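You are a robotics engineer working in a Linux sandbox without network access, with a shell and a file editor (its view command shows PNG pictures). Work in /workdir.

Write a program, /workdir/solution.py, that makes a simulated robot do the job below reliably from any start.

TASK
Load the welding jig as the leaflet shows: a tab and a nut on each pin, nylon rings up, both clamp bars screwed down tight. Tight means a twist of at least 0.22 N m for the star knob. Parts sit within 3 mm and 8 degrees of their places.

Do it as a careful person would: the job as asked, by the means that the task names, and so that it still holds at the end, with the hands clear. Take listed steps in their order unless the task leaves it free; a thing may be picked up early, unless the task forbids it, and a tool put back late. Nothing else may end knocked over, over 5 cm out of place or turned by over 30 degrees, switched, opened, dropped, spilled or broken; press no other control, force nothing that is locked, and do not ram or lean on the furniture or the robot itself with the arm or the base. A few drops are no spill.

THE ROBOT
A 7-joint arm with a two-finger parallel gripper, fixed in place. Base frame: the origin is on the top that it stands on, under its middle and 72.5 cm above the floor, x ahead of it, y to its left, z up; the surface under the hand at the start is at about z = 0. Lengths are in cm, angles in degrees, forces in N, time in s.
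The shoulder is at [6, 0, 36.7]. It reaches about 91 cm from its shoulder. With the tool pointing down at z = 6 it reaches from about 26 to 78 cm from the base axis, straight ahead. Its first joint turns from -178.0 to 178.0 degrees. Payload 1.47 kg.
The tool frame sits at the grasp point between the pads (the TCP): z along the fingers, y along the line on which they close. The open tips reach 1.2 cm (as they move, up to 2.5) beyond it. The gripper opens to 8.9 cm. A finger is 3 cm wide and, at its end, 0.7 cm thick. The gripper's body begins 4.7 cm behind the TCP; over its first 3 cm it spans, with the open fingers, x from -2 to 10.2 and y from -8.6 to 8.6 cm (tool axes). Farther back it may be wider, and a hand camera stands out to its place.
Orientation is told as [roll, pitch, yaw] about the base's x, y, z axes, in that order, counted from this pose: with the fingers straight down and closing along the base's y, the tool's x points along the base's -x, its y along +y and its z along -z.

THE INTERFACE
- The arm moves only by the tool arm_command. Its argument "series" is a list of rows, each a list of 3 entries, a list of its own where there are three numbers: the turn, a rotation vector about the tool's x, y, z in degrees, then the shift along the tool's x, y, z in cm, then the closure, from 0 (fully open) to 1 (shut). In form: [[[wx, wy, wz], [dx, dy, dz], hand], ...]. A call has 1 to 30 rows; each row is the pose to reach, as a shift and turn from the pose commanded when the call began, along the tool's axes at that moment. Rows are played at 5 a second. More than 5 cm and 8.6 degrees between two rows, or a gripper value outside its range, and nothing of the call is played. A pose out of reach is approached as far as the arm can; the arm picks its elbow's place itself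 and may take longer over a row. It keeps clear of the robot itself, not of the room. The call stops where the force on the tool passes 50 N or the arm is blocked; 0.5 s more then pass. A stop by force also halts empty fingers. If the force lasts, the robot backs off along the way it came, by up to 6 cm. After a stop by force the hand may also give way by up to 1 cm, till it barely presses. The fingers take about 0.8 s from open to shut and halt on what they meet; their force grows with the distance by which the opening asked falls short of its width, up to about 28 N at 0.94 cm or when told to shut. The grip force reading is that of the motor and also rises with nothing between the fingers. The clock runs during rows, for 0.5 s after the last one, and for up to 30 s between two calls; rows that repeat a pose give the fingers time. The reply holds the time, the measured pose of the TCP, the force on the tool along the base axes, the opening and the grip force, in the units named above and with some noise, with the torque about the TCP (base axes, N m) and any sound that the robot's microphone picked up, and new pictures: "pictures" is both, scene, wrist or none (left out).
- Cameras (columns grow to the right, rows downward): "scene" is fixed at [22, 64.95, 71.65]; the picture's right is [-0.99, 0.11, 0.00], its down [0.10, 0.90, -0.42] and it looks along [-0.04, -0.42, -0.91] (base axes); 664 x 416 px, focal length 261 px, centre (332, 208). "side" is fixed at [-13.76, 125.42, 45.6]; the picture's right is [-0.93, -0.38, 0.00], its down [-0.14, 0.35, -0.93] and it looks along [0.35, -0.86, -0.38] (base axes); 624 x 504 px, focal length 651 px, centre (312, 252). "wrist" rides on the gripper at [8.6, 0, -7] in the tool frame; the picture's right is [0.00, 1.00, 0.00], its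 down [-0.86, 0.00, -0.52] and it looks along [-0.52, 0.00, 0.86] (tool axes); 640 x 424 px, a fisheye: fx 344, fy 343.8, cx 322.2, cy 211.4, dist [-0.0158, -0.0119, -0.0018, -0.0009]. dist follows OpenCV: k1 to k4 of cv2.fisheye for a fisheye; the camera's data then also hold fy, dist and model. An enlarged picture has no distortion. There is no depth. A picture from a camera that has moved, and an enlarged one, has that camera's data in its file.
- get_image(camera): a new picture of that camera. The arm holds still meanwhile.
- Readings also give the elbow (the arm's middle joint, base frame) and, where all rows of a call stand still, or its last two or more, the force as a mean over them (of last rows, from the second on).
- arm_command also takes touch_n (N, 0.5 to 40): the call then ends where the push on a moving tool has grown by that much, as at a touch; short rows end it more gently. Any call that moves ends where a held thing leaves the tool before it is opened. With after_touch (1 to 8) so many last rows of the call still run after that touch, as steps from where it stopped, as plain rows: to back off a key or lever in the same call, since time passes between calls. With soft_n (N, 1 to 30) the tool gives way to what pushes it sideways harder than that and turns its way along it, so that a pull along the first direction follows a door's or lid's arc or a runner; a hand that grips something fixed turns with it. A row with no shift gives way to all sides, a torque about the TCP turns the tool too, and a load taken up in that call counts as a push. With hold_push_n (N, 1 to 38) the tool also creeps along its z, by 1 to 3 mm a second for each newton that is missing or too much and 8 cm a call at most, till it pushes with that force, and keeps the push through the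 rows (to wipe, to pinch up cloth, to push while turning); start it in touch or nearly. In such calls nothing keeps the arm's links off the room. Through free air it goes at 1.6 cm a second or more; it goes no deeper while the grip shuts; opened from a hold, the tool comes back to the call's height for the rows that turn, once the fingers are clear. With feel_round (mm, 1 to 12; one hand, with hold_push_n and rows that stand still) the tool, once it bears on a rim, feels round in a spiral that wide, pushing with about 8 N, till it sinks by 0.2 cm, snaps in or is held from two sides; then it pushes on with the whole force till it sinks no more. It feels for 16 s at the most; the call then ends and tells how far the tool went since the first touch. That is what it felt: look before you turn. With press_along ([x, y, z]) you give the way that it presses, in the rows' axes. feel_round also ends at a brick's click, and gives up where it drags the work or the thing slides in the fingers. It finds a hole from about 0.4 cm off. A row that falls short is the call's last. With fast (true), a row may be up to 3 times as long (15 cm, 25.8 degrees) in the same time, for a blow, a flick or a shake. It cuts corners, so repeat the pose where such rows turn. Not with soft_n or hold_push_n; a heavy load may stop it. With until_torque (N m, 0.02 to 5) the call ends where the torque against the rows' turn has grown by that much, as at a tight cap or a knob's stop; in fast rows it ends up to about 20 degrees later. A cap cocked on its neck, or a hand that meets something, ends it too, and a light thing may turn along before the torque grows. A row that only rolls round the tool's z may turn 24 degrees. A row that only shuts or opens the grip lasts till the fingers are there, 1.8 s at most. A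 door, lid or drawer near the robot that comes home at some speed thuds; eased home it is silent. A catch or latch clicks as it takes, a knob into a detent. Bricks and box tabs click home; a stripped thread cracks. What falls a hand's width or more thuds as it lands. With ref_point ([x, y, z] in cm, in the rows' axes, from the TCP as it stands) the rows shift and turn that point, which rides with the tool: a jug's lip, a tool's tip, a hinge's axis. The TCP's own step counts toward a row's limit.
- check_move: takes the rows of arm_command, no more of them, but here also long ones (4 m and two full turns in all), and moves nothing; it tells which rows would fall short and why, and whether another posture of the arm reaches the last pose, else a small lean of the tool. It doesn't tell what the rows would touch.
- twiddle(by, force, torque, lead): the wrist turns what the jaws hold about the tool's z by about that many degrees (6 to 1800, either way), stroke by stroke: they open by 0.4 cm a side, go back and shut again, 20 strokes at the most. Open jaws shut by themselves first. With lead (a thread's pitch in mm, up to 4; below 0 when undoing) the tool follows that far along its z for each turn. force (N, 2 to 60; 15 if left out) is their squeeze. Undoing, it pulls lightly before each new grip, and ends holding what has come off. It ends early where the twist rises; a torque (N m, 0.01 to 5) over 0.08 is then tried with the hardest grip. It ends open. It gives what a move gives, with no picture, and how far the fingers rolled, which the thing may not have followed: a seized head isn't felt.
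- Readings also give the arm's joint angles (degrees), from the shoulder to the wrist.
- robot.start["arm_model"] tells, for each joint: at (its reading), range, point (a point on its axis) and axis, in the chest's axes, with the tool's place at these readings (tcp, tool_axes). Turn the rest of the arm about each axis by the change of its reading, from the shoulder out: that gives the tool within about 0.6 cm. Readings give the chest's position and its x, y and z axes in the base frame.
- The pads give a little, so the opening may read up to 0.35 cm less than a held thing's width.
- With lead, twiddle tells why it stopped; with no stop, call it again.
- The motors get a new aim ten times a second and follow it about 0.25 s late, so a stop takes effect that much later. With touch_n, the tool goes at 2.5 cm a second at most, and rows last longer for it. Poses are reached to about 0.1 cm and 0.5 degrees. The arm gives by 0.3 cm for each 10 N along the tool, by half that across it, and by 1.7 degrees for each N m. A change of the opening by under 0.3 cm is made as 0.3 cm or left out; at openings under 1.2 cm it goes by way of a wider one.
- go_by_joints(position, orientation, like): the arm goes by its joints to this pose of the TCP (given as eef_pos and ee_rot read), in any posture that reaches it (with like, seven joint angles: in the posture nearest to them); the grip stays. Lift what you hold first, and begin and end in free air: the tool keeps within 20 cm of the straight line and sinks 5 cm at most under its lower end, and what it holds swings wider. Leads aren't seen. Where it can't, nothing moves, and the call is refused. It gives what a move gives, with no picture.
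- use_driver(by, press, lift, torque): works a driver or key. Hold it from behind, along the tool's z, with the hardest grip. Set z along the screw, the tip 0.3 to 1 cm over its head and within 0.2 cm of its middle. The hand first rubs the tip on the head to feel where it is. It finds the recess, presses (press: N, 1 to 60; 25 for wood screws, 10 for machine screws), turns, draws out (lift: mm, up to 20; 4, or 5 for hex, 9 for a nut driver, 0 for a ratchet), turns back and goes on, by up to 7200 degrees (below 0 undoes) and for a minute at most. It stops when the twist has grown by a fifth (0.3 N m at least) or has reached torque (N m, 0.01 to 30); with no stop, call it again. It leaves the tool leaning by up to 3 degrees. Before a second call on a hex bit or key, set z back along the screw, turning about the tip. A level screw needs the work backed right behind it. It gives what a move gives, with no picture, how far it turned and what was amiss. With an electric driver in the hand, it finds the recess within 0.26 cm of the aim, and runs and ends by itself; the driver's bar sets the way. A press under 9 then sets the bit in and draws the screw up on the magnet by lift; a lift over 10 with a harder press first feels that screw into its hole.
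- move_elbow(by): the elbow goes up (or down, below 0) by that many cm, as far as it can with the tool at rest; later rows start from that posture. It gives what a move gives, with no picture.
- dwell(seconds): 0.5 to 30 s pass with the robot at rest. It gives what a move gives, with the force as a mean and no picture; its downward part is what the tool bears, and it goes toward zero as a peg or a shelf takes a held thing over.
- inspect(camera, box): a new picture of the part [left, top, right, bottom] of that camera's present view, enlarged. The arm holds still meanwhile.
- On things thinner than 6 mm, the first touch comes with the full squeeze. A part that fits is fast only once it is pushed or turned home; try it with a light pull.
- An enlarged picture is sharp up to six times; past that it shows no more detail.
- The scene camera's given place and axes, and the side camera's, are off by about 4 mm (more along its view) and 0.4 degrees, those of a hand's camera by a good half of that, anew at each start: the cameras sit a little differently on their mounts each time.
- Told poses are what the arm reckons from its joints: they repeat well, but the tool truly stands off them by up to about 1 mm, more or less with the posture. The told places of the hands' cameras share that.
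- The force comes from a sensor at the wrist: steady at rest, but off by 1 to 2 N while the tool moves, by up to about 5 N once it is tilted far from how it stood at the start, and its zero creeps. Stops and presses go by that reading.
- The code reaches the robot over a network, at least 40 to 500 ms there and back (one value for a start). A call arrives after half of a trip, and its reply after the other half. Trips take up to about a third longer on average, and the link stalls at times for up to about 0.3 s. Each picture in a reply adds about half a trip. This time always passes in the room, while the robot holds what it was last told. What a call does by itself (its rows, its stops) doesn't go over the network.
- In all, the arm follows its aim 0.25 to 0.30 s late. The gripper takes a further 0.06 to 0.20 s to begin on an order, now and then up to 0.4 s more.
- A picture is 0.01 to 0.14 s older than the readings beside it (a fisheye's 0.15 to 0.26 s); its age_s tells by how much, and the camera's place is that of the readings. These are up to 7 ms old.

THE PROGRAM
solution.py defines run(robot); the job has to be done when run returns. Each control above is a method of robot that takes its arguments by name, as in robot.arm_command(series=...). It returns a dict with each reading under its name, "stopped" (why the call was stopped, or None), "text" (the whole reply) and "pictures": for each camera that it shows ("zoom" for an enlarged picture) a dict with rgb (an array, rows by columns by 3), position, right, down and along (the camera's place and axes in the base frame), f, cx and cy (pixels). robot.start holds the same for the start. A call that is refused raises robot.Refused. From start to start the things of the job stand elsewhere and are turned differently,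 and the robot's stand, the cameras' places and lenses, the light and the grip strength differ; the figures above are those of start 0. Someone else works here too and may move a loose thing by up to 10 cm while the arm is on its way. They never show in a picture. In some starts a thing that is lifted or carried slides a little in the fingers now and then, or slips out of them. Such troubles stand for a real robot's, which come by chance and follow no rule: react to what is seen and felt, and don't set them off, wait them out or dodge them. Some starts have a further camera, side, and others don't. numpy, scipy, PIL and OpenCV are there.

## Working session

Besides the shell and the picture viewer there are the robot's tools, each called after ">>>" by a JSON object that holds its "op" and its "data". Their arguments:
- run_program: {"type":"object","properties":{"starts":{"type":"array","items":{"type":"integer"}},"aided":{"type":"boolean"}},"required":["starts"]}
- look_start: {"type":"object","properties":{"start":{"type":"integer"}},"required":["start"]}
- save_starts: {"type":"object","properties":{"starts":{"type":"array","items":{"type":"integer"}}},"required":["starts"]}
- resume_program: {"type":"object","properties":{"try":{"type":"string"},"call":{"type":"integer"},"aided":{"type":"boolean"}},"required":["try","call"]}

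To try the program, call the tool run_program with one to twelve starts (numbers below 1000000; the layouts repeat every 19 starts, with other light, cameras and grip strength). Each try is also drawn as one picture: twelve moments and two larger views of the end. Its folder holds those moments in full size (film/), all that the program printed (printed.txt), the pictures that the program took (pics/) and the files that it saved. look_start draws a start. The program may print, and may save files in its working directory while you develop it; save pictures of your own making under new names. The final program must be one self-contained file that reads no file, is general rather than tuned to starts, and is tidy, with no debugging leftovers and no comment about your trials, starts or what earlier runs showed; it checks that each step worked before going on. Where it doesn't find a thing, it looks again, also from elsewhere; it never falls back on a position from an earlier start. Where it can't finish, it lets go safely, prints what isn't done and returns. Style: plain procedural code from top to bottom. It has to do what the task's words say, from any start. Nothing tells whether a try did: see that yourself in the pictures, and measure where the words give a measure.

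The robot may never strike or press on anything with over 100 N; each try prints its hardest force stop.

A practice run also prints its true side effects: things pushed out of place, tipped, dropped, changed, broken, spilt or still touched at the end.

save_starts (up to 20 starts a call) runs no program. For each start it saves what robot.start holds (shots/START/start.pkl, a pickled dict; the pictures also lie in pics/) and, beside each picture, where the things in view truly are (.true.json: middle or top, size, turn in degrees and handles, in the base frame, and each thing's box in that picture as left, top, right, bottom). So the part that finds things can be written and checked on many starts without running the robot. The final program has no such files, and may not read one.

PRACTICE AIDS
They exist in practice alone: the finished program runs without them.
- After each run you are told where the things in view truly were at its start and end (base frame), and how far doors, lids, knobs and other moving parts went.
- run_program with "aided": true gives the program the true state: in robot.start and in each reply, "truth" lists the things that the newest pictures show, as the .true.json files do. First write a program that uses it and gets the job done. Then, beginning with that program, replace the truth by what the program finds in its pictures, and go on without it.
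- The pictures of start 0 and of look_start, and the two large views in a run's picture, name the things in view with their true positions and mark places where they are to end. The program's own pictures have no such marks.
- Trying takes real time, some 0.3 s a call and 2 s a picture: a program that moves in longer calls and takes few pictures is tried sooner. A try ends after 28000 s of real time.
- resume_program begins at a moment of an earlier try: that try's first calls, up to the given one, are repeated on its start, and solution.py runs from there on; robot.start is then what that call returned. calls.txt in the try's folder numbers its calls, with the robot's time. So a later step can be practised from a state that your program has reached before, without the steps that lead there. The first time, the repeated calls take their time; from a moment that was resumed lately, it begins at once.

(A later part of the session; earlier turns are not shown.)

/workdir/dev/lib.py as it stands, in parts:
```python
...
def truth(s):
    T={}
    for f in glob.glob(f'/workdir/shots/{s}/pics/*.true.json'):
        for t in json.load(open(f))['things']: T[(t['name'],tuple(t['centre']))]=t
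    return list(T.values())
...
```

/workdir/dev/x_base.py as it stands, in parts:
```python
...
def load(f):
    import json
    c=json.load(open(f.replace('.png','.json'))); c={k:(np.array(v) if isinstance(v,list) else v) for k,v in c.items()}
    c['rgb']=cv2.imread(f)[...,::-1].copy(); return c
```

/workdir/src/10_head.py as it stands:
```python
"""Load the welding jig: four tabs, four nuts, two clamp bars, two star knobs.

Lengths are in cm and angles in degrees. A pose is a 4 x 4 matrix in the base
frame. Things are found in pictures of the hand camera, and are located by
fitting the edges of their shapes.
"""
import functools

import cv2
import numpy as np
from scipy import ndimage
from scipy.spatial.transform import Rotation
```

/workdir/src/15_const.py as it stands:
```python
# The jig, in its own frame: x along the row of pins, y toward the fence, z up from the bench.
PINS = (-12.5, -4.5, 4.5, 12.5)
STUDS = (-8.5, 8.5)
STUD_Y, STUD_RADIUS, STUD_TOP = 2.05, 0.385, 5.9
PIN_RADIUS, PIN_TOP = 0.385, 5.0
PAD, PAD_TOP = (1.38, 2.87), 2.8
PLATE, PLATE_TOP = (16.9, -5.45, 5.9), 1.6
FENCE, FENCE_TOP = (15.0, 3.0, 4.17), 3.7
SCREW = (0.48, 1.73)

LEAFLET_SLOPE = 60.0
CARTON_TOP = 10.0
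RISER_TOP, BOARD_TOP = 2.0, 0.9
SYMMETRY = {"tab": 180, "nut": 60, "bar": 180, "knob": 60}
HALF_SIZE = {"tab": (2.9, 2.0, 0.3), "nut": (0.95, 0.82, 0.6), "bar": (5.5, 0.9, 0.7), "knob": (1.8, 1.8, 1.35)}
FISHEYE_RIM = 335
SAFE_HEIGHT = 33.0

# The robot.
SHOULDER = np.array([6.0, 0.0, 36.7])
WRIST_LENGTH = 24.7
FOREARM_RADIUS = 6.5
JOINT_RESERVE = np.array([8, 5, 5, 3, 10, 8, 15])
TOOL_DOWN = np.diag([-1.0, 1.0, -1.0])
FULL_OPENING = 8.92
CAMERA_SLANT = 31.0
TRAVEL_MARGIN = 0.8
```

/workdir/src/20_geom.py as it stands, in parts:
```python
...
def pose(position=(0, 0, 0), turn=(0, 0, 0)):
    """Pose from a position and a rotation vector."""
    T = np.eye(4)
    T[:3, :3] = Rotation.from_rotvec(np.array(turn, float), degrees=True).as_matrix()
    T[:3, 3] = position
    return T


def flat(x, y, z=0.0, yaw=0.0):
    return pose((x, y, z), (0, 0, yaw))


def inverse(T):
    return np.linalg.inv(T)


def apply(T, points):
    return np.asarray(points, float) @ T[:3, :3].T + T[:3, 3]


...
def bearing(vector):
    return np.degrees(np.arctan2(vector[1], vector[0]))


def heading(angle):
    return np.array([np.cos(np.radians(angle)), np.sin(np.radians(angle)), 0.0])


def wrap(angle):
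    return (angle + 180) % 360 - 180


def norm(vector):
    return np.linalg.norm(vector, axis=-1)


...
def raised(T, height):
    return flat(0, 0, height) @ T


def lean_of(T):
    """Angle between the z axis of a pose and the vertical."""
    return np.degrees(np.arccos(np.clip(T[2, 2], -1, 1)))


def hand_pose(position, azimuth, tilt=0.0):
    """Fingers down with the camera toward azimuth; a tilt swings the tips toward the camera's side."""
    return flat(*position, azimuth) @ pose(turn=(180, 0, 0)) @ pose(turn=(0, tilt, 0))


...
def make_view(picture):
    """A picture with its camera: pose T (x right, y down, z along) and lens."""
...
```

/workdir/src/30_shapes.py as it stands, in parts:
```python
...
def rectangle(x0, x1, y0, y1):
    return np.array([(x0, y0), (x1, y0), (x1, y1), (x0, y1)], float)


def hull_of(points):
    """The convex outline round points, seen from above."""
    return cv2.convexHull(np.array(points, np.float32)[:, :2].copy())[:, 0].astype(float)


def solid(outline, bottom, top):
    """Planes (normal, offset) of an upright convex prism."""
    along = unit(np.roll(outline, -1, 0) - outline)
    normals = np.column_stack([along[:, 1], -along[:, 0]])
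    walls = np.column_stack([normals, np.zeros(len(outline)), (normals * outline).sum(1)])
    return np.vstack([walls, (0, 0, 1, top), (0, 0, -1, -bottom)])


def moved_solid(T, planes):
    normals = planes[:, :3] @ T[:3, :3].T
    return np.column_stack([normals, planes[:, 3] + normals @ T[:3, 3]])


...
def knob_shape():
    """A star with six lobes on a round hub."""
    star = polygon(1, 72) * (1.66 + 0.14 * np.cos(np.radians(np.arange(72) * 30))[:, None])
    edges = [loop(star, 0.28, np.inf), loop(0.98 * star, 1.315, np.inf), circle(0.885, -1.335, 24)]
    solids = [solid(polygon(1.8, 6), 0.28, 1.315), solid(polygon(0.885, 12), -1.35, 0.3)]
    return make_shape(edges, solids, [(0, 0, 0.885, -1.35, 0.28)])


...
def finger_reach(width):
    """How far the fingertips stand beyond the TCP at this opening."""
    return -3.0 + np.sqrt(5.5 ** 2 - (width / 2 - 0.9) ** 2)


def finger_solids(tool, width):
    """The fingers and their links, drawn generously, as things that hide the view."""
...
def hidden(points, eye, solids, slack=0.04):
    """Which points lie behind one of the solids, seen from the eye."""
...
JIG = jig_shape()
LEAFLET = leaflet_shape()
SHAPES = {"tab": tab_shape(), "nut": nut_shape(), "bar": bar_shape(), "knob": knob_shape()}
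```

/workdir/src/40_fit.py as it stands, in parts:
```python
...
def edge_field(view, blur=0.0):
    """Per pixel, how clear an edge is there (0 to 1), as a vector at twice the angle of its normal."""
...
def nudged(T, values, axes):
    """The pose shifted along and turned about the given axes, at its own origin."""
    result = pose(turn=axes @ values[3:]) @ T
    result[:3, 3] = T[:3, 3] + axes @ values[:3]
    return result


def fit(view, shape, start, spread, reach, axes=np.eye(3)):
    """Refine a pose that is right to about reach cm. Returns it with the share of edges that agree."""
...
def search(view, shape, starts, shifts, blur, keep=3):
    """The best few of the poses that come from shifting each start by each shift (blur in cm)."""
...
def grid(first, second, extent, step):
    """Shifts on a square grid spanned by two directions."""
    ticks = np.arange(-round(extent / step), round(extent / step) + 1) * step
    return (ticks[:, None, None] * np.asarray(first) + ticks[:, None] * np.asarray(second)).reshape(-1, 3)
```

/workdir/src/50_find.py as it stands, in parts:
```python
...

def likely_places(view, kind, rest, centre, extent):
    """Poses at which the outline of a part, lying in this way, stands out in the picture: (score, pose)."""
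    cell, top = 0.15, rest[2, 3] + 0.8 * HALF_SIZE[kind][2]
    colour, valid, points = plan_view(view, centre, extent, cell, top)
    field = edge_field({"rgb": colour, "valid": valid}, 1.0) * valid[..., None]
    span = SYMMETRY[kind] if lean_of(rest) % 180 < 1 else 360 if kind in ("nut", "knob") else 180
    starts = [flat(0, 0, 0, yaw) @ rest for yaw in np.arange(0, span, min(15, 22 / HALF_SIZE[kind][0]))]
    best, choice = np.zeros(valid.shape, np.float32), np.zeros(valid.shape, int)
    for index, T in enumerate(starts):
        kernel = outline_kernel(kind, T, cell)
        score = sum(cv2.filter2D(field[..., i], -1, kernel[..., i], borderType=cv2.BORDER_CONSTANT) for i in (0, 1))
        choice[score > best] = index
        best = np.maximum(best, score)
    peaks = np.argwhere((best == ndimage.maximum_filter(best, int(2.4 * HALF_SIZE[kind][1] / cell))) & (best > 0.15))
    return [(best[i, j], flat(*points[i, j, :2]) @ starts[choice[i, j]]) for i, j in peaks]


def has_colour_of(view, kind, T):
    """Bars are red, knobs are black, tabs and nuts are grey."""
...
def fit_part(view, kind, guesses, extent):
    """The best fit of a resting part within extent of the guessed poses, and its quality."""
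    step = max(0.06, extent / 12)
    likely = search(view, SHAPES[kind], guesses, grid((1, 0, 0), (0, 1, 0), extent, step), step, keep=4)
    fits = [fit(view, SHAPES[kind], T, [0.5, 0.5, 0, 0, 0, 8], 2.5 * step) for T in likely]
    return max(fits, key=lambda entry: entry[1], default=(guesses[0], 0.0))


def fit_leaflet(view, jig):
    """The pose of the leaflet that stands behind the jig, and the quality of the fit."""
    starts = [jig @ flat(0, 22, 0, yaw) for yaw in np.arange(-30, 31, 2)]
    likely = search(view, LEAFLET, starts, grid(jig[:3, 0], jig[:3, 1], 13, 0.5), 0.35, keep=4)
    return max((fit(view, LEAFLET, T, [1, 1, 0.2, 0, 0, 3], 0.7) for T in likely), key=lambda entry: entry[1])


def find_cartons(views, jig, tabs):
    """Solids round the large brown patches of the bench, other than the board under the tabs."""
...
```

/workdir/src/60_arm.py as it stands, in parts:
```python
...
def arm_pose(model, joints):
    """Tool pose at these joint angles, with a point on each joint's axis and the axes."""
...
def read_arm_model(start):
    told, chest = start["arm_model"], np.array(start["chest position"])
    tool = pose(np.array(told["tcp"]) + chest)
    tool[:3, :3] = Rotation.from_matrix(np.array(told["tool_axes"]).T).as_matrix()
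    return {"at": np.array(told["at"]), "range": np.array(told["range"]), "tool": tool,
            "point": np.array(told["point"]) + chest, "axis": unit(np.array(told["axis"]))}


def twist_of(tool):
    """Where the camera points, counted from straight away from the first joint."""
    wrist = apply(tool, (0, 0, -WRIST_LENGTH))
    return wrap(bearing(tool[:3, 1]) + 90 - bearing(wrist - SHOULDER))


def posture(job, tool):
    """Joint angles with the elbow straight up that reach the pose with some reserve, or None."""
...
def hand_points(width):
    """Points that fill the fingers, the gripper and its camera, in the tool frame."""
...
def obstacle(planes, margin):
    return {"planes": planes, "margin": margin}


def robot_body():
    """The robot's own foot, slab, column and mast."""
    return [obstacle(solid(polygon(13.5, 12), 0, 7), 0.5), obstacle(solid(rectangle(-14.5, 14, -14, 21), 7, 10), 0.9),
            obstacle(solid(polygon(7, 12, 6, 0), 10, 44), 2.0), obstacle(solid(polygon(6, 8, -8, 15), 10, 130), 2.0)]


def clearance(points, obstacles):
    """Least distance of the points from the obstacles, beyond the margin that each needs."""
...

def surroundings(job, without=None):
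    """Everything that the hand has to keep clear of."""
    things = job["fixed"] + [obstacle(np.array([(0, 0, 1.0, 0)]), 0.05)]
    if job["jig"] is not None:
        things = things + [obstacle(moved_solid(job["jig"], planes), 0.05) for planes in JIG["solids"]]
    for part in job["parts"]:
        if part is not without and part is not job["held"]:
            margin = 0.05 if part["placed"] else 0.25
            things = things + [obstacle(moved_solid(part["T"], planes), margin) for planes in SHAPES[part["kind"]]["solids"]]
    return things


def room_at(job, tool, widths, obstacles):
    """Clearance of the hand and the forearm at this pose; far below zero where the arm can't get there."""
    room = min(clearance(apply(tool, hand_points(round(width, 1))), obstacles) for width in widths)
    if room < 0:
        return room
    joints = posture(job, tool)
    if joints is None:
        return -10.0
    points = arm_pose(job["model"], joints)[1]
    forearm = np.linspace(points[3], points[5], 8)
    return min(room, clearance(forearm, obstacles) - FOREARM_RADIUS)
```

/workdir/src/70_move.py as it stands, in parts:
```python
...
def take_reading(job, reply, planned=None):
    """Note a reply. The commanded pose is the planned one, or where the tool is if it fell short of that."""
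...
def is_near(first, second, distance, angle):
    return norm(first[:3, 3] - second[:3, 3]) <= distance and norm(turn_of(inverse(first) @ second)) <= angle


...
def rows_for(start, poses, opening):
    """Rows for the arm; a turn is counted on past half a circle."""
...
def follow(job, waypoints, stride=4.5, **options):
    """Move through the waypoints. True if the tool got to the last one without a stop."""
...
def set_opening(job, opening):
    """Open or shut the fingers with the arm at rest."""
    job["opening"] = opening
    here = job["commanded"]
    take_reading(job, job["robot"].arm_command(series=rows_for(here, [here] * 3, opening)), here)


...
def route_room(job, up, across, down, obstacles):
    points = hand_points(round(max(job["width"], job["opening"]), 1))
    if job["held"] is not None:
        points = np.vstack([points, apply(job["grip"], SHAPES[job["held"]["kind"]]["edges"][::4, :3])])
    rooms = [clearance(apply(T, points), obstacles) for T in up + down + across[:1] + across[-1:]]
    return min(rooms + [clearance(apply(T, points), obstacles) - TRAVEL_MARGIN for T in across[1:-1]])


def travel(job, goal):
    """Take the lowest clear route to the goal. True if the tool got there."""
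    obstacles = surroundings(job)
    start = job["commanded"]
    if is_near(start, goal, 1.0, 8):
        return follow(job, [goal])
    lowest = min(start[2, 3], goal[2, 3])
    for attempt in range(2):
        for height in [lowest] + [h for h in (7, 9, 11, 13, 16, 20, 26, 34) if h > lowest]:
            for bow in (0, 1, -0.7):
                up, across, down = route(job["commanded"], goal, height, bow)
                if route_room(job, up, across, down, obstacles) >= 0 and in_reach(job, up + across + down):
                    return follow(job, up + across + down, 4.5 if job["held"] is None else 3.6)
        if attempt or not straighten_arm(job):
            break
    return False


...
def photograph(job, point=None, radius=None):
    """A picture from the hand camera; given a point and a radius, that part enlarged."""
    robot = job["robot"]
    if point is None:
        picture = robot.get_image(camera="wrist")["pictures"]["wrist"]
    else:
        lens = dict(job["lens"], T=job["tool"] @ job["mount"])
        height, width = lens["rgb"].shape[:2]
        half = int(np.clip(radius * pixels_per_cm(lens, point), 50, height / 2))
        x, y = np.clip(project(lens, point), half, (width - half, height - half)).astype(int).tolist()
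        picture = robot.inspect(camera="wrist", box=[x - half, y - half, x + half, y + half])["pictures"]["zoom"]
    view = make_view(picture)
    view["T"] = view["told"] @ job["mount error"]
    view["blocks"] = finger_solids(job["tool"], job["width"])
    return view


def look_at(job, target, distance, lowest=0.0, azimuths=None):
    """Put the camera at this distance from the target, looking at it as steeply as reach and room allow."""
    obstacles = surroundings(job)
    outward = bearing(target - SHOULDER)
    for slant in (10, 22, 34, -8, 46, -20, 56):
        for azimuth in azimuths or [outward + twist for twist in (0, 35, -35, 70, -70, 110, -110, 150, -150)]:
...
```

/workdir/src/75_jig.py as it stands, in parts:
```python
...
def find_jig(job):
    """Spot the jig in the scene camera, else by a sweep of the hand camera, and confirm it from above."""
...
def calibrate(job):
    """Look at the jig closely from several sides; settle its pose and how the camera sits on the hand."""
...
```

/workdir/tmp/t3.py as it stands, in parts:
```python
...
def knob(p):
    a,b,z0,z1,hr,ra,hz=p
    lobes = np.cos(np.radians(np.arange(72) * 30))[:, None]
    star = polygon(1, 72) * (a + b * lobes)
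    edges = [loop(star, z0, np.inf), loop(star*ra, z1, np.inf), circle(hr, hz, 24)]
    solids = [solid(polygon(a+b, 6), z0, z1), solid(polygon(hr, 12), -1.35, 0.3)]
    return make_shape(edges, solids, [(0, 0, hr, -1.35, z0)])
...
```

```bash
cd /workdir && python3 - <<'E'
p='src/15_const.py'; s=open(p).read()
s=s.replace('FISHEYE_RIM','''NEEDED = {"tab": 4, "bar": 2, "knob": 2, "nut": 4}
SEAT_HEIGHT = {"tab": 3.1, "nut": 4.0, "bar": 4.1, "knob": 6.85}
KNOB_TRAVEL, THREAD_PITCH_MM, TIGHTENING_TORQUE = 0.7, 1.25, 0.4
TIP_HEIGHT = {"tab": 0.12, "nut": 0.15, "bar": 0.45, "knob": 1.15}
GOOD_FIT = 0.5
LIFT = 4.0
FISHEYE_RIM''').replace('TRAVEL_MARGIN = 0.8','TRAVEL_MARGIN = 1.0')
open(p,'w').write(s)
p='src/30_shapes.py'; s=open(p).read()
s=s.replace('''"knob": knob_shape()}
''','''"knob": knob_shape()}
RESTS = {"tab": [pose((0, 0, 0.3))],
         "nut": [pose((0, 0, 0.6)), pose((0, 0, 0.6), (180, 0, 0)), pose((0, 0, 0.82), (90, 0, 0))],
         "bar": [pose((0, 0, 0.7)), pose((0, 0, 0.9), (90, 0, 0))],
         "knob": [pose((0, 0, 1.35)), pose((0, 0, 1.35), (180, 0, 0))]}
''')
open(p,'w').write(s)
p='src/60_arm.py'; s=open(p).read()
a=s.index('def surroundings'); b=s.index('def room_at')
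s=s[:a]+'''def surroundings(job, without=None):
    """Everything that the hand has to keep clear of."""
    things = job["fixed"] + [obstacle(np.array([(0, 0, 1.0, 0)]), 0.05)]
    if job["jig"] is not None:
        things = things + [obstacle(moved_solid(job["jig"], planes), 0.05) for planes in JIG["solids"]]
    for part in job["parts"]:
        if part is not without and part is not job["held"]:
            things = things + [obstacle(planes, 0.05 if part["seated"] else 0.25) for planes in solids_of(part)]
    return things


def solids_of(part):
    return [moved_solid(part["T"], planes) for planes in SHAPES[part["kind"]]["solids"]]


def part_points(kind, T):
    return apply(T, SHAPES[kind]["edges"][::3, :3])


'''+s[b:]
open(p,'w').write(s)
p='src/70_move.py'; s=open(p).read()
s=s.replace('''    points = hand_points(round(max(job["width"], job["opening"]), 1))
    if job["held"] is not None:
        points = np.vstack([points, apply(job["grip"], SHAPES[job["held"]["kind"]]["edges"][::4, :3])])
''','''    other = hand_points(round(job["opening"], 1)) if job["held"] is None else part_points(job["held"]["kind"], job["grip"])
    points = np.vstack([hand_points(round(job["width"], 1)), other])
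''')
s=s.replace('''                    return follow(job, up + across + down, 4.5''','''                    return follow(job, up + across[:1] + across + across[-1:] + down, 4.5''')
s=s.replace('''    view["blocks"] = finger_solids(job["tool"], job["width"])
    return view
''','''    view["blocks"] = finger_solids(job["tool"], job["width"])
    return view


def with_blocks(job, view, without=None):
    """The view, told about all known things that may hide a part."""
    edge_field(view)
    return dict(view, blocks=view["blocks"] + [thing["planes"] for thing in surroundings(job, without)])
''')
open(p,'w').write(s)
E
cat > src/78_survey.py <<'E'
# ---------------------------------------------------------------- keeping track of the parts

def missing(job, kind):
    return NEEDED[kind] - sum(part["kind"] == kind for part in job["parts"])


def lying_ways(kind, fallen):
    """The poses in which a part may lie: as laid out, or also as it may have fallen."""
    ways = RESTS[kind] if fallen else RESTS[kind][:1]
    return [raised(ways[0], RISER_TOP)] + ways if kind == "tab" else ways


def identify(job, kind, guess, fallen):
    """Look closely at a spot: the pose of the part that lies there, or None."""
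    view = with_blocks(job, photograph(job, guess[:3, 3], norm(HALF_SIZE[kind]) + 1.5))
    eye = view["T"][:3, 3]
    fits = []
    for way in lying_ways(kind, fallen):
        spot = eye + (guess[:3, 3] - eye) * (eye[2] - way[2, 3]) / (eye[2] - guess[2, 3])
        yaws = bearing(guess[:3, 0]) + np.arange(-8, 9, 2) if SYMMETRY[kind] == 180 else np.arange(0, yaw_span(kind, way), 8)
        fits.append(fit_part(view, kind, [flat(*spot[:2], 0, yaw) @ way for yaw in yaws], 0.9))
    T, quality = max(fits, key=lambda entry: entry[1])
    return T if quality > GOOD_FIT else None


def note_parts(job, view, fallen):
    """Add the missing parts that this picture shows to the known ones."""
    eye = view["T"][:3, 3]
    for kind in NEEDED:
        if not missing(job, kind):
            continue
        ways = lying_ways(kind, fallen)[:None if fallen else 1]
        places = [place for way in ways for place in likely_places(view, kind, way, eye, min(40, 1.1 * eye[2]))]
        looks = missing(job, kind) + 2
        for score, T in sorted(places, key=lambda place: -place[0])[:40]:
            if not missing(job, kind) or not looks:
                break
            known = with_blocks(job, view)
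            if hidden(T[None, :3, 3], eye, known["blocks"], -0.2)[0] or not has_colour_of(view, kind, T):
                continue
            T, quality = fit(known, SHAPES[kind], T, [0.5, 0.5, 0, 0, 0, 8], 0.3)
            if score + quality < (0.65 if fallen else 0.9):
                continue
            looks -= 1
            T = identify(job, kind, T, fallen)
            if T is not None:
                job["parts"].append({"kind": kind, "T": T, "seated": False})


def seek_parts(job, near):
    """Look for missing parts: from all sides where one was last, then over the whole bench."""
    outward = bearing(near - SHOULDER)
    spots = [apply(job["jig"], (x, y, 0)) for x in (0, -18, 18, -36, 36, 52) for y in (-14, 12)]
    looks = [(near, 26, None)] + [(near + 7 * heading(outward + turn), 22, [outward + turn]) for turn in (100, -100)]
    job["opening"] = FULL_OPENING
    for target, distance, azimuths in looks + [(spot, 30, None) for spot in sorted(spots, key=lambda spot: norm(spot - near))]:
        if not any(missing(job, kind) for kind in NEEDED):
            return
        if look_at(job, target, distance, 12, azimuths):
            note_parts(job, photograph(job), fallen=True)


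def survey(job):
    """From high above, find the leaflet, the cartons and the parts. True if the leaflet was found."""
    jig, views, leaflet, best = job["jig"], [], None, 0.45
    for x, y in ((0, 4), (-30, 10), (30, 10), (0, 16), (30, -10), (-30, -10), (48, 4), (0, -14), (-14, 16), (14, 16)):
        if len(views) >= 3 and leaflet is not None and not any(missing(job, kind) for kind in NEEDED):
            break
        if not look_at(job, apply(jig, (x, y, 0)), 40, SAFE_HEIGHT):
            continue
        views.append(photograph(job))
        if leaflet is None and abs(x) < 20:
            T, quality = fit_leaflet(views[-1], jig)
            if quality > best:
                leaflet = flat(*T[:2, 3], 0, bearing(T[:3, 0]))
                job["fixed"].append(obstacle(moved_solid(leaflet, LEAFLET["solids"][0]), 0.9))
        note_parts(job, views[-1], fallen=False)
    if leaflet is None:
        return False
    tabs = [part["T"] for part in job["parts"] if part["kind"] == "tab" and part["T"][2, 3] > RISER_TOP]
    job["fixed"] += [obstacle(planes, 0.9) for planes in find_cartons(views, jig, tabs)]
    for T in tabs:
        for x, y, top in ((5.0, 4.1, BOARD_TOP), (2.3, 1.3, RISER_TOP)):
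            job["fixed"].append(obstacle(moved_solid(raised(T, -T[2, 3]), solid(rectangle(-x, x, -y, y), 0, top)), 0.05))
    standing = [part["T"][:3, 3] for part in job["parts"]] + [apply(leaflet, (x, 0, 0)) for x in (-21, 21)]
    job["bench"] = solid(hull_of(standing + [apply(jig, (x, -14, 0)) for x in (-17, 17)]), -1, 9)
    return True


E
cat > src/80_plan.py <<'E'
# ---------------------------------------------------------------- planning grasps

def off_upright(kind, T):
    """How far a part leans; tabs and bars are the same either way up."""
    return min(lean_of(T), 180 - lean_of(T)) if SYMMETRY[kind] == 180 else lean_of(T)


def closing_ways(kind, T):
    """The directions in which the fingers can close on a part, with its width that way."""
    if SYMMETRY[kind] == 180:
        axes = (1, 0) if kind == "tab" else (1, 2)
        return [(bearing(T[:3, i]), 2 * HALF_SIZE[kind][i]) for i in axes if abs(T[2, i]) < 0.45]
    if 25 < lean_of(T) < 155:
        return [(bearing(T[:3, 2]) + 90, 2 * HALF_SIZE[kind][0])]
    return [(bearing(T[:3, 1]) + turn, 2 * HALF_SIZE[kind][1]) for turn in range(0, 180, 60 if kind == "nut" else 15)]


def grasp_pose(kind, T, azimuth, width, tilt, offset):
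    """The tool's pose for a grasp: the lowest corner of the fingers at its height, the part's middle on the pads."""
    underside = T[2, 3] - np.abs(T[2, :3]) @ HALF_SIZE[kind]
    tips = TIP_HEIGHT[kind] if off_upright(kind, T) < 25 else 0.15
    if kind == "tab" and underside > RISER_TOP - 0.3:
        tips = -0.3
    above, sine, cosine = T[2, 3] - max(underside + tips, 0.12), abs(np.sin(np.radians(tilt))), np.cos(np.radians(tilt))
    inset = min(1.5, max(above, 0.3) / (2 * sine + 1e-9))
    middle = (np.sign(tilt) * (inset - 1.5), 0, finger_reach(width) - (above - inset * sine) / cosine)
    return hand_pose(T[:3, 3] + offset * heading(azimuth), azimuth, tilt) @ pose(-np.array(middle))


def way_out(job, kind, T, tool, widths, obstacles):
    """A pose above the grasp from which the hand can go in, and come out with the part; or None."""
    back = -tool[:3, 2] / max(0.75, -tool[2, 2])
    for direction in ((0, 0, 1), back)[::1 if lean_of(tool) > 158 else -1]:
        shifts = [pose(share * LIFT * np.array(direction)) for share in (1, 0.6, 0.3)]
        if all(room_at(job, shift @ tool, widths, obstacles) >= 0 and clearance(part_points(kind, shift @ T), obstacles) >= 0
               for shift in shifts):
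            return shifts[0] @ tool
    return None


def seating_height(kind):
    """How far above its seat a part is held to be clear of the pin or stud."""
    top = PIN_TOP if kind in ("tab", "nut") else STUD_TOP
    return top + HALF_SIZE[kind][2] - SEAT_HEIGHT[kind]


def plan_seating(job, kind, grip, width, seat, obstacles, start):
    """The way round in which a part with this grip can best be put on its seat, or None."""
    upright = np.eye(4) if lean_of(start @ grip) < 90 or SYMMETRY[kind] != 180 else pose(turn=(180, 0, 0))
    options = [seat @ flat(0, 0, 0, yaw) @ upright for yaw in range(0, 360, 20 if kind == "knob" else SYMMETRY[kind])]

    def effort(T):
        twist = twist_of(T @ inverse(grip))
        return abs(twist - twist_of(start)) + abs(twist)

    for T in sorted(options, key=effort):
        tool = T @ inverse(grip)
        if (room_at(job, tool, (width, width + 0.7), obstacles) >= 0
                and room_at(job, raised(tool, seating_height(kind) + 2), [width + 0.7], obstacles) >= 0):
            return T
    return None


def best_set_down(kind, grip):
    """The tilt of the hand that brings a held part nearest to upright, and the lean that is left."""
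    leans = {tilt: off_upright(kind, hand_pose((0, 0, 0), 0, tilt) @ grip) for tilt in range(-22, 61, 2)}
    tilt = min(leans, key=leans.get)
    return tilt, leans[tilt]


def plan_grasp(job, part, seat, direct_only=False):
    """The plainest clear grasp: one that also serves to seat the part if there is one. None if there is none at all."""
    kind, T = part["kind"], part["T"]
    obstacles = surroundings(job, part)
    options = []
    for closing, width in closing_ways(kind, T):
        for side, tilt in itertools.product((-90, 90), (0, 10, -10, 20, -20, 30, 40, 50, 58)):
            for skew, offset in [(0, 0)] + (BAR_SHIFTS if kind == "bar" else TAB_SHIFTS if kind == "tab" else []):
                azimuth = closing + side + skew
                tool = grasp_pose(kind, T, azimuth, width, tilt, offset)
                grip = inverse(tool) @ flat(*T[:3, 3], skew) @ pose(-T[:3, 3]) @ T
                cost = (abs(tilt) + 3 * abs(skew) + 15 * abs(offset) + 0.06 * abs(twist_of(tool))
                        + 0.06 * abs(twist_of(tool) - twist_of(job["commanded"])))
                if off_upright(kind, T) > 25:
                    cost += 5 * max(10, best_set_down(kind, grip)[1])
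                spread = width + 3.2 * abs(np.tan(np.radians(skew)))
                options.append({"tool": tool, "grip": grip, "width": width, "spread": spread, "cost": cost})
    fallback = None
    for option in sorted(options, key=lambda option: option["cost"]):
        if fallback is not None and option["cost"] > fallback["cost"] + 30:
            break
        for spare in (1.6, 0.8):
            option["opening"] = option["spread"] + spare
            widths = (option["width"], option["opening"])
            if room_at(job, option["tool"], widths, obstacles) < 0:
                continue
            option["hover"] = way_out(job, kind, T, option["tool"], widths, obstacles)
            if option["hover"] is None:
                continue
            if plan_seating(job, kind, option["grip"], option["width"], seat, obstacles, option["tool"]) is not None:
                return option
            fallback = fallback or option
            break
    return None if direct_only else fallback


def plan_set_down(job, seat):
    """A tool pose that puts the held part on a free spot of the bench, where it can be taken anew; or None."""
    part, grip = job["held"], job["grip"]
    kind, obstacles = part["kind"], surroundings(job)
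    raised_things = [thing for thing in obstacles if len(thing["planes"]) > 1]
    tilt, lean = best_set_down(kind, grip)
    spots = job["jig"][:3, 3] + grid(job["jig"][:3, 0], job["jig"][:3, 1], 44, 2)
    spots = [spot for spot in spots if (job["bench"][:, :3] @ spot < job["bench"][:, 3]).all()
             and 27 < norm((spot - SHOULDER)[:2]) < 64]
    spots.sort(key=lambda spot: norm(spot - job["tool"][:3, 3]) + norm(spot - seat[:3, 3]))
    for space in (4, 2.5, 1.5):
        for spot in spots:
            if clearance(spot + np.array([(0, 0, 0.5), (0, 0, 8)]), raised_things) < space + HALF_SIZE[kind][1]:
                continue
            for twist in (0, 45, -45, 90, -90):
                tool = hand_pose((0, 0, 0), bearing(spot - SHOULDER) + twist, tilt)
                points = np.vstack([part_points(kind, tool @ grip), apply(tool, hand_points(round(job["width"], 1)))])
                tool[:3, 3] = spot - (*(tool @ grip)[:2, 3], points[:, 2].min())
                if (clearance(part_points(kind, tool @ grip), raised_things) < space
                        or room_at(job, raised(tool, 0.2), (job["width"], job["width"] + 1.5), obstacles) < 0
                        or room_at(job, raised(tool, LIFT), [job["width"] + 1.5], obstacles) < 0):
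                    continue
                lying = dict(part, T=flat(*spot, bearing((tool @ grip)[:3, 0])) @ RESTS[kind][0])
                if lean > 30 or plan_grasp(job, lying, seat, direct_only=True):
                    return tool
    return None


E
cat > src/85_act.py <<'E'
# ---------------------------------------------------------------- handling the parts

def lose(job, part, where):
    """A part isn't where it was thought to be: forget it and look for it."""
    job["parts"] = [other for other in job["parts"] if other is not part]
    job["held"] = None
    seek_parts(job, np.r_[where[:2], 0])


def still_held(job):
    """True if the fingers still have the part; if not, it is looked for."""
    if job["held"] is not None and job["width"] < 0.6:
        lose(job, job["held"], job["tool"][:3, 3])
    return job["held"] is not None


def look_again(job, part):
    """Refine a loose part's pose from nearby. False if it isn't there."""
    kind, T = part["kind"], part["T"]
    view = with_blocks(job, photograph(job, T[:3, 3], norm(HALF_SIZE[kind]) + 1.5), part)
    turns = np.arange(-30, 30, 5) if SYMMETRY[kind] == 60 else np.arange(-12, 13, 1.5)
    T, quality = fit_part(view, kind, [nudged(T, np.r_[0, 0, 0, 0, 0, turn], np.eye(3)) for turn in turns], 1.1)
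    if quality > GOOD_FIT:
        part["T"] = T
    return quality > GOOD_FIT


def pick(job, part, seat):
    """Take a loose part. True if it is in the fingers, lifted."""
    for look in range(5):
        plan = plan_grasp(job, part, seat)
        if plan is None:
            return False
        if look and is_near(plan["hover"], job["commanded"], 0.8, 8):
            break
        job["opening"] = plan["opening"]
        if not travel(job, plan["hover"]):
            return False
        if not look_again(job, part):
            lose(job, part, part["T"][:3, 3])
            return False
    else:
        return False
    job["opening"] = plan["opening"]
    if not (follow(job, [plan["hover"]]) and follow(job, [plan["tool"]], 0.4, touch_n=5)):
        if not is_near(plan["tool"], job["tool"], 0.3, 3):
            follow(job, [plan["hover"]], 2)
            return False
        follow(job, [raised(job["commanded"], 0.15)])
    set_opening(job, 0)
    if not plan["width"] - 0.45 < job["width"] < plan["spread"] + 0.4:
        set_opening(job, plan["opening"])
        follow(job, [plan["hover"]], 2)
        return False
    job.update(held=part, grip=inverse(job["tool"]) @ plan["tool"] @ plan["grip"])
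    part["seated"] = False
    follow(job, [plan["hover"]], 1.5)
    return still_held(job)


def check_grip(job):
    """Measure how the part sits in the fingers. True if it was seen there."""
    kind, tool = job["held"]["kind"], job["tool"]
    shape, axes = SHAPES[kind], tool[:3, :3]
    expected = tool @ job["grip"]
    view = photograph(job, expected[:3, 3], 0.8 * norm(HALF_SIZE[kind]) + 1.2)
    twist = 8 if kind == "knob" else 1.5
    starts = [nudged(expected, np.r_[0, 0, 0, 0, turn, 0], axes) for turn in range(-30, 31, 5)]
    near = search(view, shape, [expected], grid(axes[:, 0], axes[:, 1], 0.25, 0.04), 0.04)
    far = search(view, shape, starts, grid(axes[:, 0], axes[:, 2], 1.5, 0.08), 0.06, keep=4)
    fits = [fit(view, shape, T, [0.3, 0.1, 0.03, 0.5, 0.7, twist], 0.12, axes) for T in near]
    for T in far:
        T, quality = fit(view, shape, T, [0.4, 0.2, 0.4, 1, 6, twist], 0.2, axes)
        fits.append((T, quality - 0.05))
    T, quality = max(fits, key=lambda entry: entry[1], default=(expected, 0))
    if quality > GOOD_FIT - 0.1:
        job["grip"] = inverse(tool) @ T
    job["held"]["T"] = tool @ job["grip"]
    return quality > GOOD_FIT - 0.1


def jig_correction(job, seat):
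    """The small shift by which the jig is seen off its known pose from here."""
    view = photograph(job, seat[:3, 3], 9)
    view["blocks"] += [planes for part in job["parts"] for planes in solids_of(part)]
    here = flat(*seat[:3, 3])
    T, quality = fit(view, JIG, job["jig"], [0.08, 0.08, 0.04, 0, 0, 0.02], 0.15)
    return pose((T @ inverse(job["jig"]) @ here)[:3, 3] - seat[:3, 3]) if quality > 0.4 else np.eye(4)


def let_go(job, spare, rise):
    """Open the fingers a little and lift them off the part."""
    job["held"]["T"], job["held"] = job["tool"] @ job["grip"], None
    set_opening(job, job["width"] + spare)
    return follow(job, [raised(job["commanded"], rise)], 1.5)


def set_down(job, seat):
    """Put the held part on the bench, to take it again in a better way."""
    part = job["held"]
    tool = plan_set_down(job, seat)
    if tool is None:
        return False
    arrived = travel(job, raised(tool, LIFT))
    if not still_held(job) or not arrived:
        return False
    follow(job, [raised(tool, 1.5)], 0.5, touch_n=4) and follow(job, [raised(tool, -0.5)], 0.15, touch_n=3)
    if not still_held(job):
        return False
    lean = off_upright(part["kind"], job["tool"] @ job["grip"])
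    let_go(job, 1.5, LIFT)
    part["T"] = flat(*part["T"][:2, 3], 0, bearing(part["T"][:3, 0])) @ RESTS[part["kind"]][0]
    if lean > 10:
        lose(job, part, part["T"][:3, 3])
    return True


def lower_on_seat(job, goal):
    """Slide the held part down its pin or stud. Returns the height that it still lacks."""
    kind = job["held"]["kind"]
    tool = goal @ inverse(job["grip"])

    def lacking():
        return (job["tool"] @ job["grip"])[2, 3] - goal[2, 3]

    follow(job, [raised(tool, seating_height(kind) + 0.5)], 1)
    follow(job, [raised(tool, -0.25)], 0.12, touch_n=4)
    if lacking() > 0.15 and job["width"] > 0.6:
        down = job["tool"][:3, :3].T @ (0, 0, -1)
        rows = rows_for(np.eye(4), [np.eye(4)] * 15, job["opening"])
        take_reading(job, job["robot"].arm_command(series=rows, hold_push_n=8, feel_round=3, press_along=down.tolist()))
        if lacking() > 0.15:
            follow(job, [raised(job["commanded"], -lacking() - 0.25)], 0.12, touch_n=5)
    return lacking()


def put_on_seat(job, seat):
    """Carry the held part over its seat and lower it. True once it is let go there."""
    kind = job["held"]["kind"]
    clear = seating_height(kind) + 1.3
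    for _ in range(4):
        goal = plan_seating(job, kind, job["grip"], job["width"], seat, surroundings(job), job["commanded"])
        if goal is None:
            return False
        arrived = travel(job, raised(goal, clear) @ inverse(job["grip"]))
        if not still_held(job) or not arrived or not check_grip(job):
            return False
        tool = goal @ inverse(job["grip"])
        if not is_near(raised(tool, clear), job["commanded"], 0.6, 4) or room_at(job, tool, [job["width"]], surroundings(job)) < -0.1:
            continue
        lacking = lower_on_seat(job, jig_correction(job, seat) @ goal)
        if not still_held(job):
            return False
        if lacking < 0.25:
            let_go(job, 0.7, seating_height(kind) + 2.5)
            return True
        follow(job, [raised(job["commanded"], clear - lacking)], 1)
    return False


def check_seated(job, part, seat):
    """Look at a part on the jig and note whether it sits in its place."""
    kind = part["kind"]
    shape = SHAPES[kind]
    view = with_blocks(job, photograph(job, seat[:3, 3], 0.8 * norm(HALF_SIZE[kind]) + 1.5), part)
    turns = range(0, 60, 5) if SYMMETRY[kind] == 60 else range(-8, 9, 2)
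    heights = np.arange(-1, 2.4, 0.06)[:, None] * (0, 0, 1)
    likely = search(view, shape, [seat @ flat(0, 0, 0, turn) for turn in turns], heights, 0.06)
    T, quality = max((fit(view, shape, T, [0.08, 0.08, 0.3, 2, 2, 4], 0.15) for T in likely),
                     key=lambda entry: entry[1], default=(seat, 0))
    if quality < GOOD_FIT - 0.1:
        return None
    turn = abs(wrap((bearing(T[:3, 0]) - bearing(seat[:3, 0])) * 360 / SYMMETRY[kind])) * SYMMETRY[kind] / 360
    part["T"] = T
    part["seated"] = is_near(flat(*T[:3, 3]), flat(*seat[:3, 3]), 0.25, 1) and lean_of(T) < 6 and (turn < 6 or kind == "knob")
    return part["seated"]


def fill(job, kind, seat):
    """Bring a part of this kind onto the seat. Returns the part, or None."""
    failures = {}
    for _ in range(10):
        loose = [part for part in job["parts"] if part["kind"] == kind and not part["seated"]]
        if job["held"] is None:
            if not loose:
                return None
            part = min(loose, key=lambda part: norm(part["T"][:3, 3] - seat[:3, 3]) + 100 * failures.get(id(part), 0))
            if not pick(job, part, seat):
                failures[id(part)] = failures.get(id(part), 0) + 1
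                continue
        part = job["held"]
        if put_on_seat(job, seat):
            verdict = check_seated(job, part, seat)
            if verdict:
                return part
            if verdict is None:
                lose(job, part, seat[:3, 3])
        elif job["held"] is not None:
            set_down(job, seat)
    return None


def tighten(job, knob, seat):
    """Screw a knob down from where it sits on its stud. True if it is down and tight."""
    job["opening"] = 2 * HALF_SIZE["knob"][0] + 1.4
    tool = grasp_pose("knob", flat(*knob["T"][:3, 3]), bearing(job["commanded"][:3, 0]), 3.6, 0, 0)
    if not (travel(job, raised(tool, LIFT)) and follow(job, [tool], 0.4, touch_n=5)):
        return False
    for _ in range(8):
        reply = take_reading(job, job["robot"].twiddle(by=720, force=15, torque=TIGHTENING_TORQUE, lead=THREAD_PITCH_MM))
        if reply["stopped"]:
            break
    job["opening"] = job["width"]
    follow(job, [raised(job["commanded"], LIFT)], 1.5)
    return check_seated(job, knob, raised(seat, -KNOB_TRAVEL))


E
cat > src/90_run.py <<'E'
# ---------------------------------------------------------------- the job

def start_job(robot):
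    job = {"robot": robot, "model": read_arm_model(robot.start), "opening": FULL_OPENING, "fixed": robot_body(),
           "jig": None, "parts": [], "held": None, "grip": None, "mount error": np.eye(4)}
    take_reading(job, robot.start)
    job["lens"] = make_view(robot.start["pictures"]["wrist"])
    job["mount"] = inverse(job["tool"]) @ job["lens"]["T"]
    return job


def load_jig(job):
    """Do the leaflet's steps in order. Returns what isn't done, or None."""
    if not find_jig(job):
        return "the jig wasn't found"
    if not survey(job):
        return "the leaflet wasn't found"
    if not calibrate(job):
        return "the jig couldn't be measured"
    for kind in ("tab", "nut", "bar", "knob"):
        for x, y in [(x, 0) for x in PINS] if kind in ("tab", "nut") else [(x, STUD_Y) for x in STUDS]:
            seat = job["jig"] @ flat(x, y, SEAT_HEIGHT[kind], 90 if kind == "tab" else 0)
            part = fill(job, kind, seat)
            if part is None:
                return f"the {kind} at {x} cm along the jig isn't in place"
            if kind == "knob" and not tighten(job, part, seat):
                return f"the knob at {x} cm along the jig isn't tight"
    return None


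def run(robot):
    job = start_job(robot)
    trouble = load_jig(job)
    follow(job, [raised(job["commanded"], 8)])
    print(f"Not done: {trouble}." if trouble else "The jig is loaded and both knobs are tight.")
E
python3 - <<'E'
p='src/50_find.py'; s=open(p).read()
s=s.replace('''    span = SYMMETRY[kind] if lean_of(rest) % 180 < 1 else 360 if kind in ("nut", "knob") else 180
    starts = [flat(0, 0, 0, yaw) @ rest for yaw in np.arange(0, span, min(15, 22 / HALF_SIZE[kind][0]))]''','''    starts = [flat(0, 0, 0, yaw) @ rest for yaw in np.arange(0, yaw_span(kind, rest), min(15, 22 / HALF_SIZE[kind][0]))]''')
s=s.replace('''def likely_places''','''def yaw_span(kind, rest):
    """The turn after which a part that lies in this way looks the same again."""
    return SYMMETRY[kind] if SYMMETRY[kind] == 180 or abs(rest[2, 2]) > 0.9 else 360


def likely_places''')
s=s.replace('(best > 0.15)','(best > 0.25)')
open(p,'w').write(s)
p='src/10_head.py'; s=open(p).read()
s=s.replace('import functools\n','import functools\nimport itertools\n'); open(p,'w').write(s)
p='src/15_const.py'; s=open(p).read()
s=s.replace('GOOD_FIT','''BAR_SHIFTS = [(0, 1), (0, -1), (0, 2.5), (0, -2.5)] + [(skew, offset) for skew in (15, -15, 28, -28) for offset in (0, -2.5)]
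TAB_SHIFTS = [(0, 0.8), (0, -0.8)]
GOOD_FIT''',1); open(p,'w').write(s)
E
cat > tmp/t8.py <<'E'
exec(open('dev/lib.py').read())
JJ=pickle.load(open('tmp/jigs.pkl','rb'))
class R: pass
def mkjob(s):
    r=R(); r.start=pickle.load(open(f'shots/{s}/start.pkl','rb')); job=start_job(r); J=JJ[s]; job['jig']=J=flat(*J[:2,3],0,bearing(J[:3,0]))
    lf=None
    for t in truth(s):
        k=t['name'].split()[-1]
        if k in NEEDED: job['parts'].append({'kind':k,'T':flat(*t['centre'][:2],{'knob':1.35}.get(k,t['centre'][2]),t['yaw']),'seated':False})
        if k=='leaflet': lf=flat(*t['centre'][:2],0,t['yaw'])@pose((0,-9.65,0))
    if lf is None: lf=J@flat(0,18.5)
    job['fixed'].append(obstacle(moved_solid(lf,LEAFLET['solids'][0]),.9))
    job['fixed']+=[obstacle(moved_solid(J,solid(rectangle(a,b,26.5,42),0,10)),.9) for a,b in ((31,53),(-58,-30))]
    for p in job['parts']:
        if p['kind']=='tab':
            T=p['T']
            for x, y, top in ((5.0, 4.1, BOARD_TOP), (2.3, 1.3, RISER_TOP)):
                job["fixed"].append(obstacle(moved_solid(raised(T, -T[2, 3]), solid(rectangle(-x, x, -y, y), 0, top)), 0.05))
    standing = [part["T"][:3, 3] for part in job["parts"]] + [apply(lf, (x, 0, 0)) for x in (-21, 21)]
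    job["bench"] = solid(hull_of(standing + [apply(J, (x, -14, 0)) for x in (-17, 17)]), -1, 9)
    return job
if __name__=='__main__':
  for s in (map(int,sys.argv[1:]) if sys.argv[1:] else range(19)):
    job=mkjob(s); out=[]; t0=time.time()
    for kind in ("tab", "nut", "bar", "knob"):
        for x, y in [(x, 0) for x in PINS] if kind in ("tab", "nut") else [(x, STUD_Y) for x in STUDS]:
            seat = job["jig"] @ flat(x, y, SEAT_HEIGHT[kind], 90 if kind == "tab" else 0)
            L=sorted([p for p in job['parts'] if p['kind']==kind and not p['seated']],key=lambda p:norm(p['T'][:3,3]-seat[:3,3]))
            if not L: out.append(kind+':unknown'); continue
            for p in L:
                pl=plan_grasp(job,p,seat)
                if pl: break
            if pl is None: out.append('%s:NONE%s'%(kind,p['T'][:2,3])); p['T']=seat; p['seated']=True; continue
            d=plan_seating(job,kind,pl['grip'],pl['width'],seat,surroundings(job,p),pl['tool'])
            tilt=np.degrees(np.arcsin(pl['tool'][2,0])); o='%s%d'%(kind[0],round(tilt))
            if pl['spread']>pl['width']+.01: o+='skew'
            if pl['opening']-pl['spread']<1: o+='n'
            job['commanded']=job['tool']=pl['hover']
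            if d is None:
                job.update(held=p,grip=pl['grip'],width=pl['width']); sd=plan_set_down(job,seat); job['held']=None
                o+='S%s'%(np.round(apply(inverse(job['jig']),sd[:3,3])[:2]) if sd is not None else 'NONE')
                d=seat
            out.append(o); p['T']=d; p['seated']=True
    print(s,*out,'%.0fs'%(time.time()-t0))
E
python3 tmp/t8.py
```

```text
Still running in the background as job /tmp/bash_jobs.1000/ebcc5ce5ed86 (pid 2279).
```

```bash
cd /workdir; cat /tmp/bash_jobs.1000/ebcc5ce5ed86/stdout /tmp/bash_jobs.1000/ebcc5ce5ed86/stderr; cat /tmp/bash_jobs.1000/ebcc5ce5ed86/rc; ps aux | grep t8 | head -3; ls src
```

```text
agent     2420  0.0  0.0   4320  2624 ?        S    12:44   0:00 grep t8
10_head.py
15_const.py
20_geom.py
30_shapes.py
40_fit.py
50_find.py
60_arm.py
70_move.py
75_jig.py
78_survey.py
80_plan.py
85_act.py
90_run.pycat: /tmp/bash_jobs.1000/ebcc5ce5ed86/rc: No such file or directory
```

```bash
cd /workdir && kill -- -$(cat /tmp/bash_jobs.1000/ebcc5ce5ed86/pid); sed -i "s/out.append(o); p\['T'\]=d/out.append(o); (len(sys.argv)==2) and print(o,'%.1f'%(time.time()-t0),flush=True); p['T']=d/; s/'%.0fs'%(time.time()-t0))/'%.0fs'%(time.time()-t0),flush=True)/" tmp/t8.py; timeout -s INT 60 python3 tmp/t8.py 0 2>&1 | tail -30
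```

```text
t0 0.1
t0 0.1
t10S[  6. -14.] 0.9
t20S[  6. -14.] 1.9
n0 1.9
n0 1.9
n-10 2.0
b0 2.3
b-20skew 2.9
k0 3.0
k0 3.0
0 t0 t0 t10S[  6. -14.] t20S[  6. -14.] n0 n0 n-10 nut:NONE[22.5 -3.3] b0 b-20skew k0 k0 3s
```

```bash
cd /workdir && cat > tmp/t9.py <<'E'
src=open('tmp/t8.py').read().split("if __name__")[0]; exec(src)
s=int(sys.argv[1]); job=mkjob(s); xy=np.array([float(sys.argv[2]),float(sys.argv[3])])
p=min(job['parts'],key=lambda p:norm(p['T'][:2,3]-xy)); kind=p['kind']; ob=surroundings(job,p)
print(job['model']['range'].tolist())
for closing,width in closing_ways(kind,p['T'])[:3]:
  for side in (-90,90):
    row=[]
    for tilt in (-20,-10,0,10,20,30,40,50,58):
        tool=grasp_pose(kind,p['T'],closing+side,width,tilt,0)
        r=min(clearance(apply(tool,hand_points(round(w,1))),ob) for w in (width,width+.8))
        j=posture(job,tool); f=None
        if j is not None:
            pts=arm_pose(job['model'],j)[1]; f=clearance(np.linspace(pts[3],pts[5],8),ob)-FOREARM_RADIUS
        row.append('%5.1f/%s%s'%(r,'----' if f is None else '%4.1f'%f,'*' if r>=0 and f is not None and f>=0 and way_out(job,kind,p['T'],tool,(width,width+.8),ob) is not None else ' '))
    print('%5d'%twist_of(grasp_pose(kind,p['T'],closing+side,width,0,0)),*row)
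E
python3 tmp/t9.py 0 22.5 -3.3; python3 tmp/t9.py 0 19.8 18.7; python3 tmp/t9.py 0 12.2 75; python3 tmp/t9.py 18 15.7 -6.6
```

```text
[[-175.0, 175.0], [-116.0, 118.0], [-175.0, 175.0], [-3.0, 181.0], [-175.0, 175.0], [-95.0, 178.0], [-175.0, 175.0]]
  -68   0.1/ 0.2    0.1/ 0.3    0.1/----    0.1/----    0.1/----    0.1/----    0.1/----   -0.3/----   -0.9/---- 
  111   0.1/-0.4    0.1/ 0.7    0.1/----    0.1/----    0.1/----    0.1/----    0.1/----    0.1/----    0.1/---- 
   -8   0.1/-0.2    0.1/-2.0    0.1/----   -1.4/----   -5.4/----   -7.3/----   -7.3/----   -7.3/----   -7.3/---- 
  171  -5.4/----   -3.9/----   -2.7/----   -1.3/----    0.0/----    0.1/----    0.1/----    0.1/----    0.1/---- 
   51   0.1/ 0.1    0.1/ 0.3    0.1/----   -0.4/----   -1.1/----   -1.5/----   -1.9/----   -1.9/----   -2.4/---- 
 -128  -2.0/-0.7   -1.4/ 0.7   -1.9/----    0.0/----    0.1/----    0.1/----    0.1/----    0.1/----    0.1/---- 
[[-175.0, 175.0], [-116.0, 118.0], [-175.0, 175.0], [-3.0, 181.0], [-175.0, 175.0], [-95.0, 178.0], [-175.0, 175.0]]
  106  -1.9/ 0.9   -2.0/ 1.6   -1.6/-0.5   -0.2/----    0.4/----    0.4/----    0.4/----    0.4/----   -0.3/---- 
  -73   0.4/ 1.1    0.4/ 0.7    0.0/-0.5   -0.8/----   -2.0/----   -1.7/----   -1.9/----   -2.2/----   -2.2/---- 
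[[-175.0, 175.0], [-116.0, 118.0], [-175.0, 175.0], [-3.0, 181.0], [-175.0, 175.0], [-95.0, 178.0], [-175.0, 175.0]]
  -68   0.6/----    0.6/----    0.6/----    0.6/----    0.6/----    0.6/----    0.6/ 3.4*   0.6/----    0.6/---- 
  111   0.6/----    0.6/----    0.6/----    0.6/----    0.6/----    0.6/----    0.6/----    0.6/----    0.6/---- 
 -158   0.5/ 7.1*   0.5/ 7.2*   0.5/----    0.5/----    0.5/----    0.5/----    0.5/----    0.5/----    0.5/---- 
   21   0.5/----    0.5/----    0.5/----    0.5/ 7.2*   0.5/ 7.1*   0.5/ 6.5*   0.5/ 5.9*   0.5/ 6.5*   0.5/ 7.5*
[[-175.0, 175.0], [-116.0, 118.0], [-175.0, 175.0], [-3.0, 181.0], [-175.0, 175.0], [-95.0, 178.0], [-175.0, 175.0]]
   69  -2.1/-1.7   -2.9/-0.4   -3.3/----   -3.2/----   -3.4/----   -3.3/----   -3.4/----   -3.3/----   -3.9/---- 
 -110  -3.4/-1.9   -3.2/-1.2   -3.3/----   -2.9/----   -2.1/----   -2.1/----   -1.1/----   -0.1/----    0.1/---- 
  129  -5.1/-2.5   -5.2/-1.4   -3.7/----   -2.2/----   -2.1/----   -2.3/----   -1.9/----   -2.2/----   -1.9/---- 
  -50  -2.1/-1.8   -2.2/-0.4   -3.7/----   -5.2/----   -5.1/----   -5.3/----   -5.1/----   -4.9/----   -3.9/---- 
 -170  -6.8/----   -5.8/----   -5.6/----   -5.5/----   -4.6/----   -3.0/----   -0.8/----    0.1/----    0.1/---- 
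    9  -2.1/-2.5   -1.8/----   -2.9/----   -5.8/----   -6.8/----   -7.9/----   -8.1/----   -8.6/----   -6.9/---- 
```

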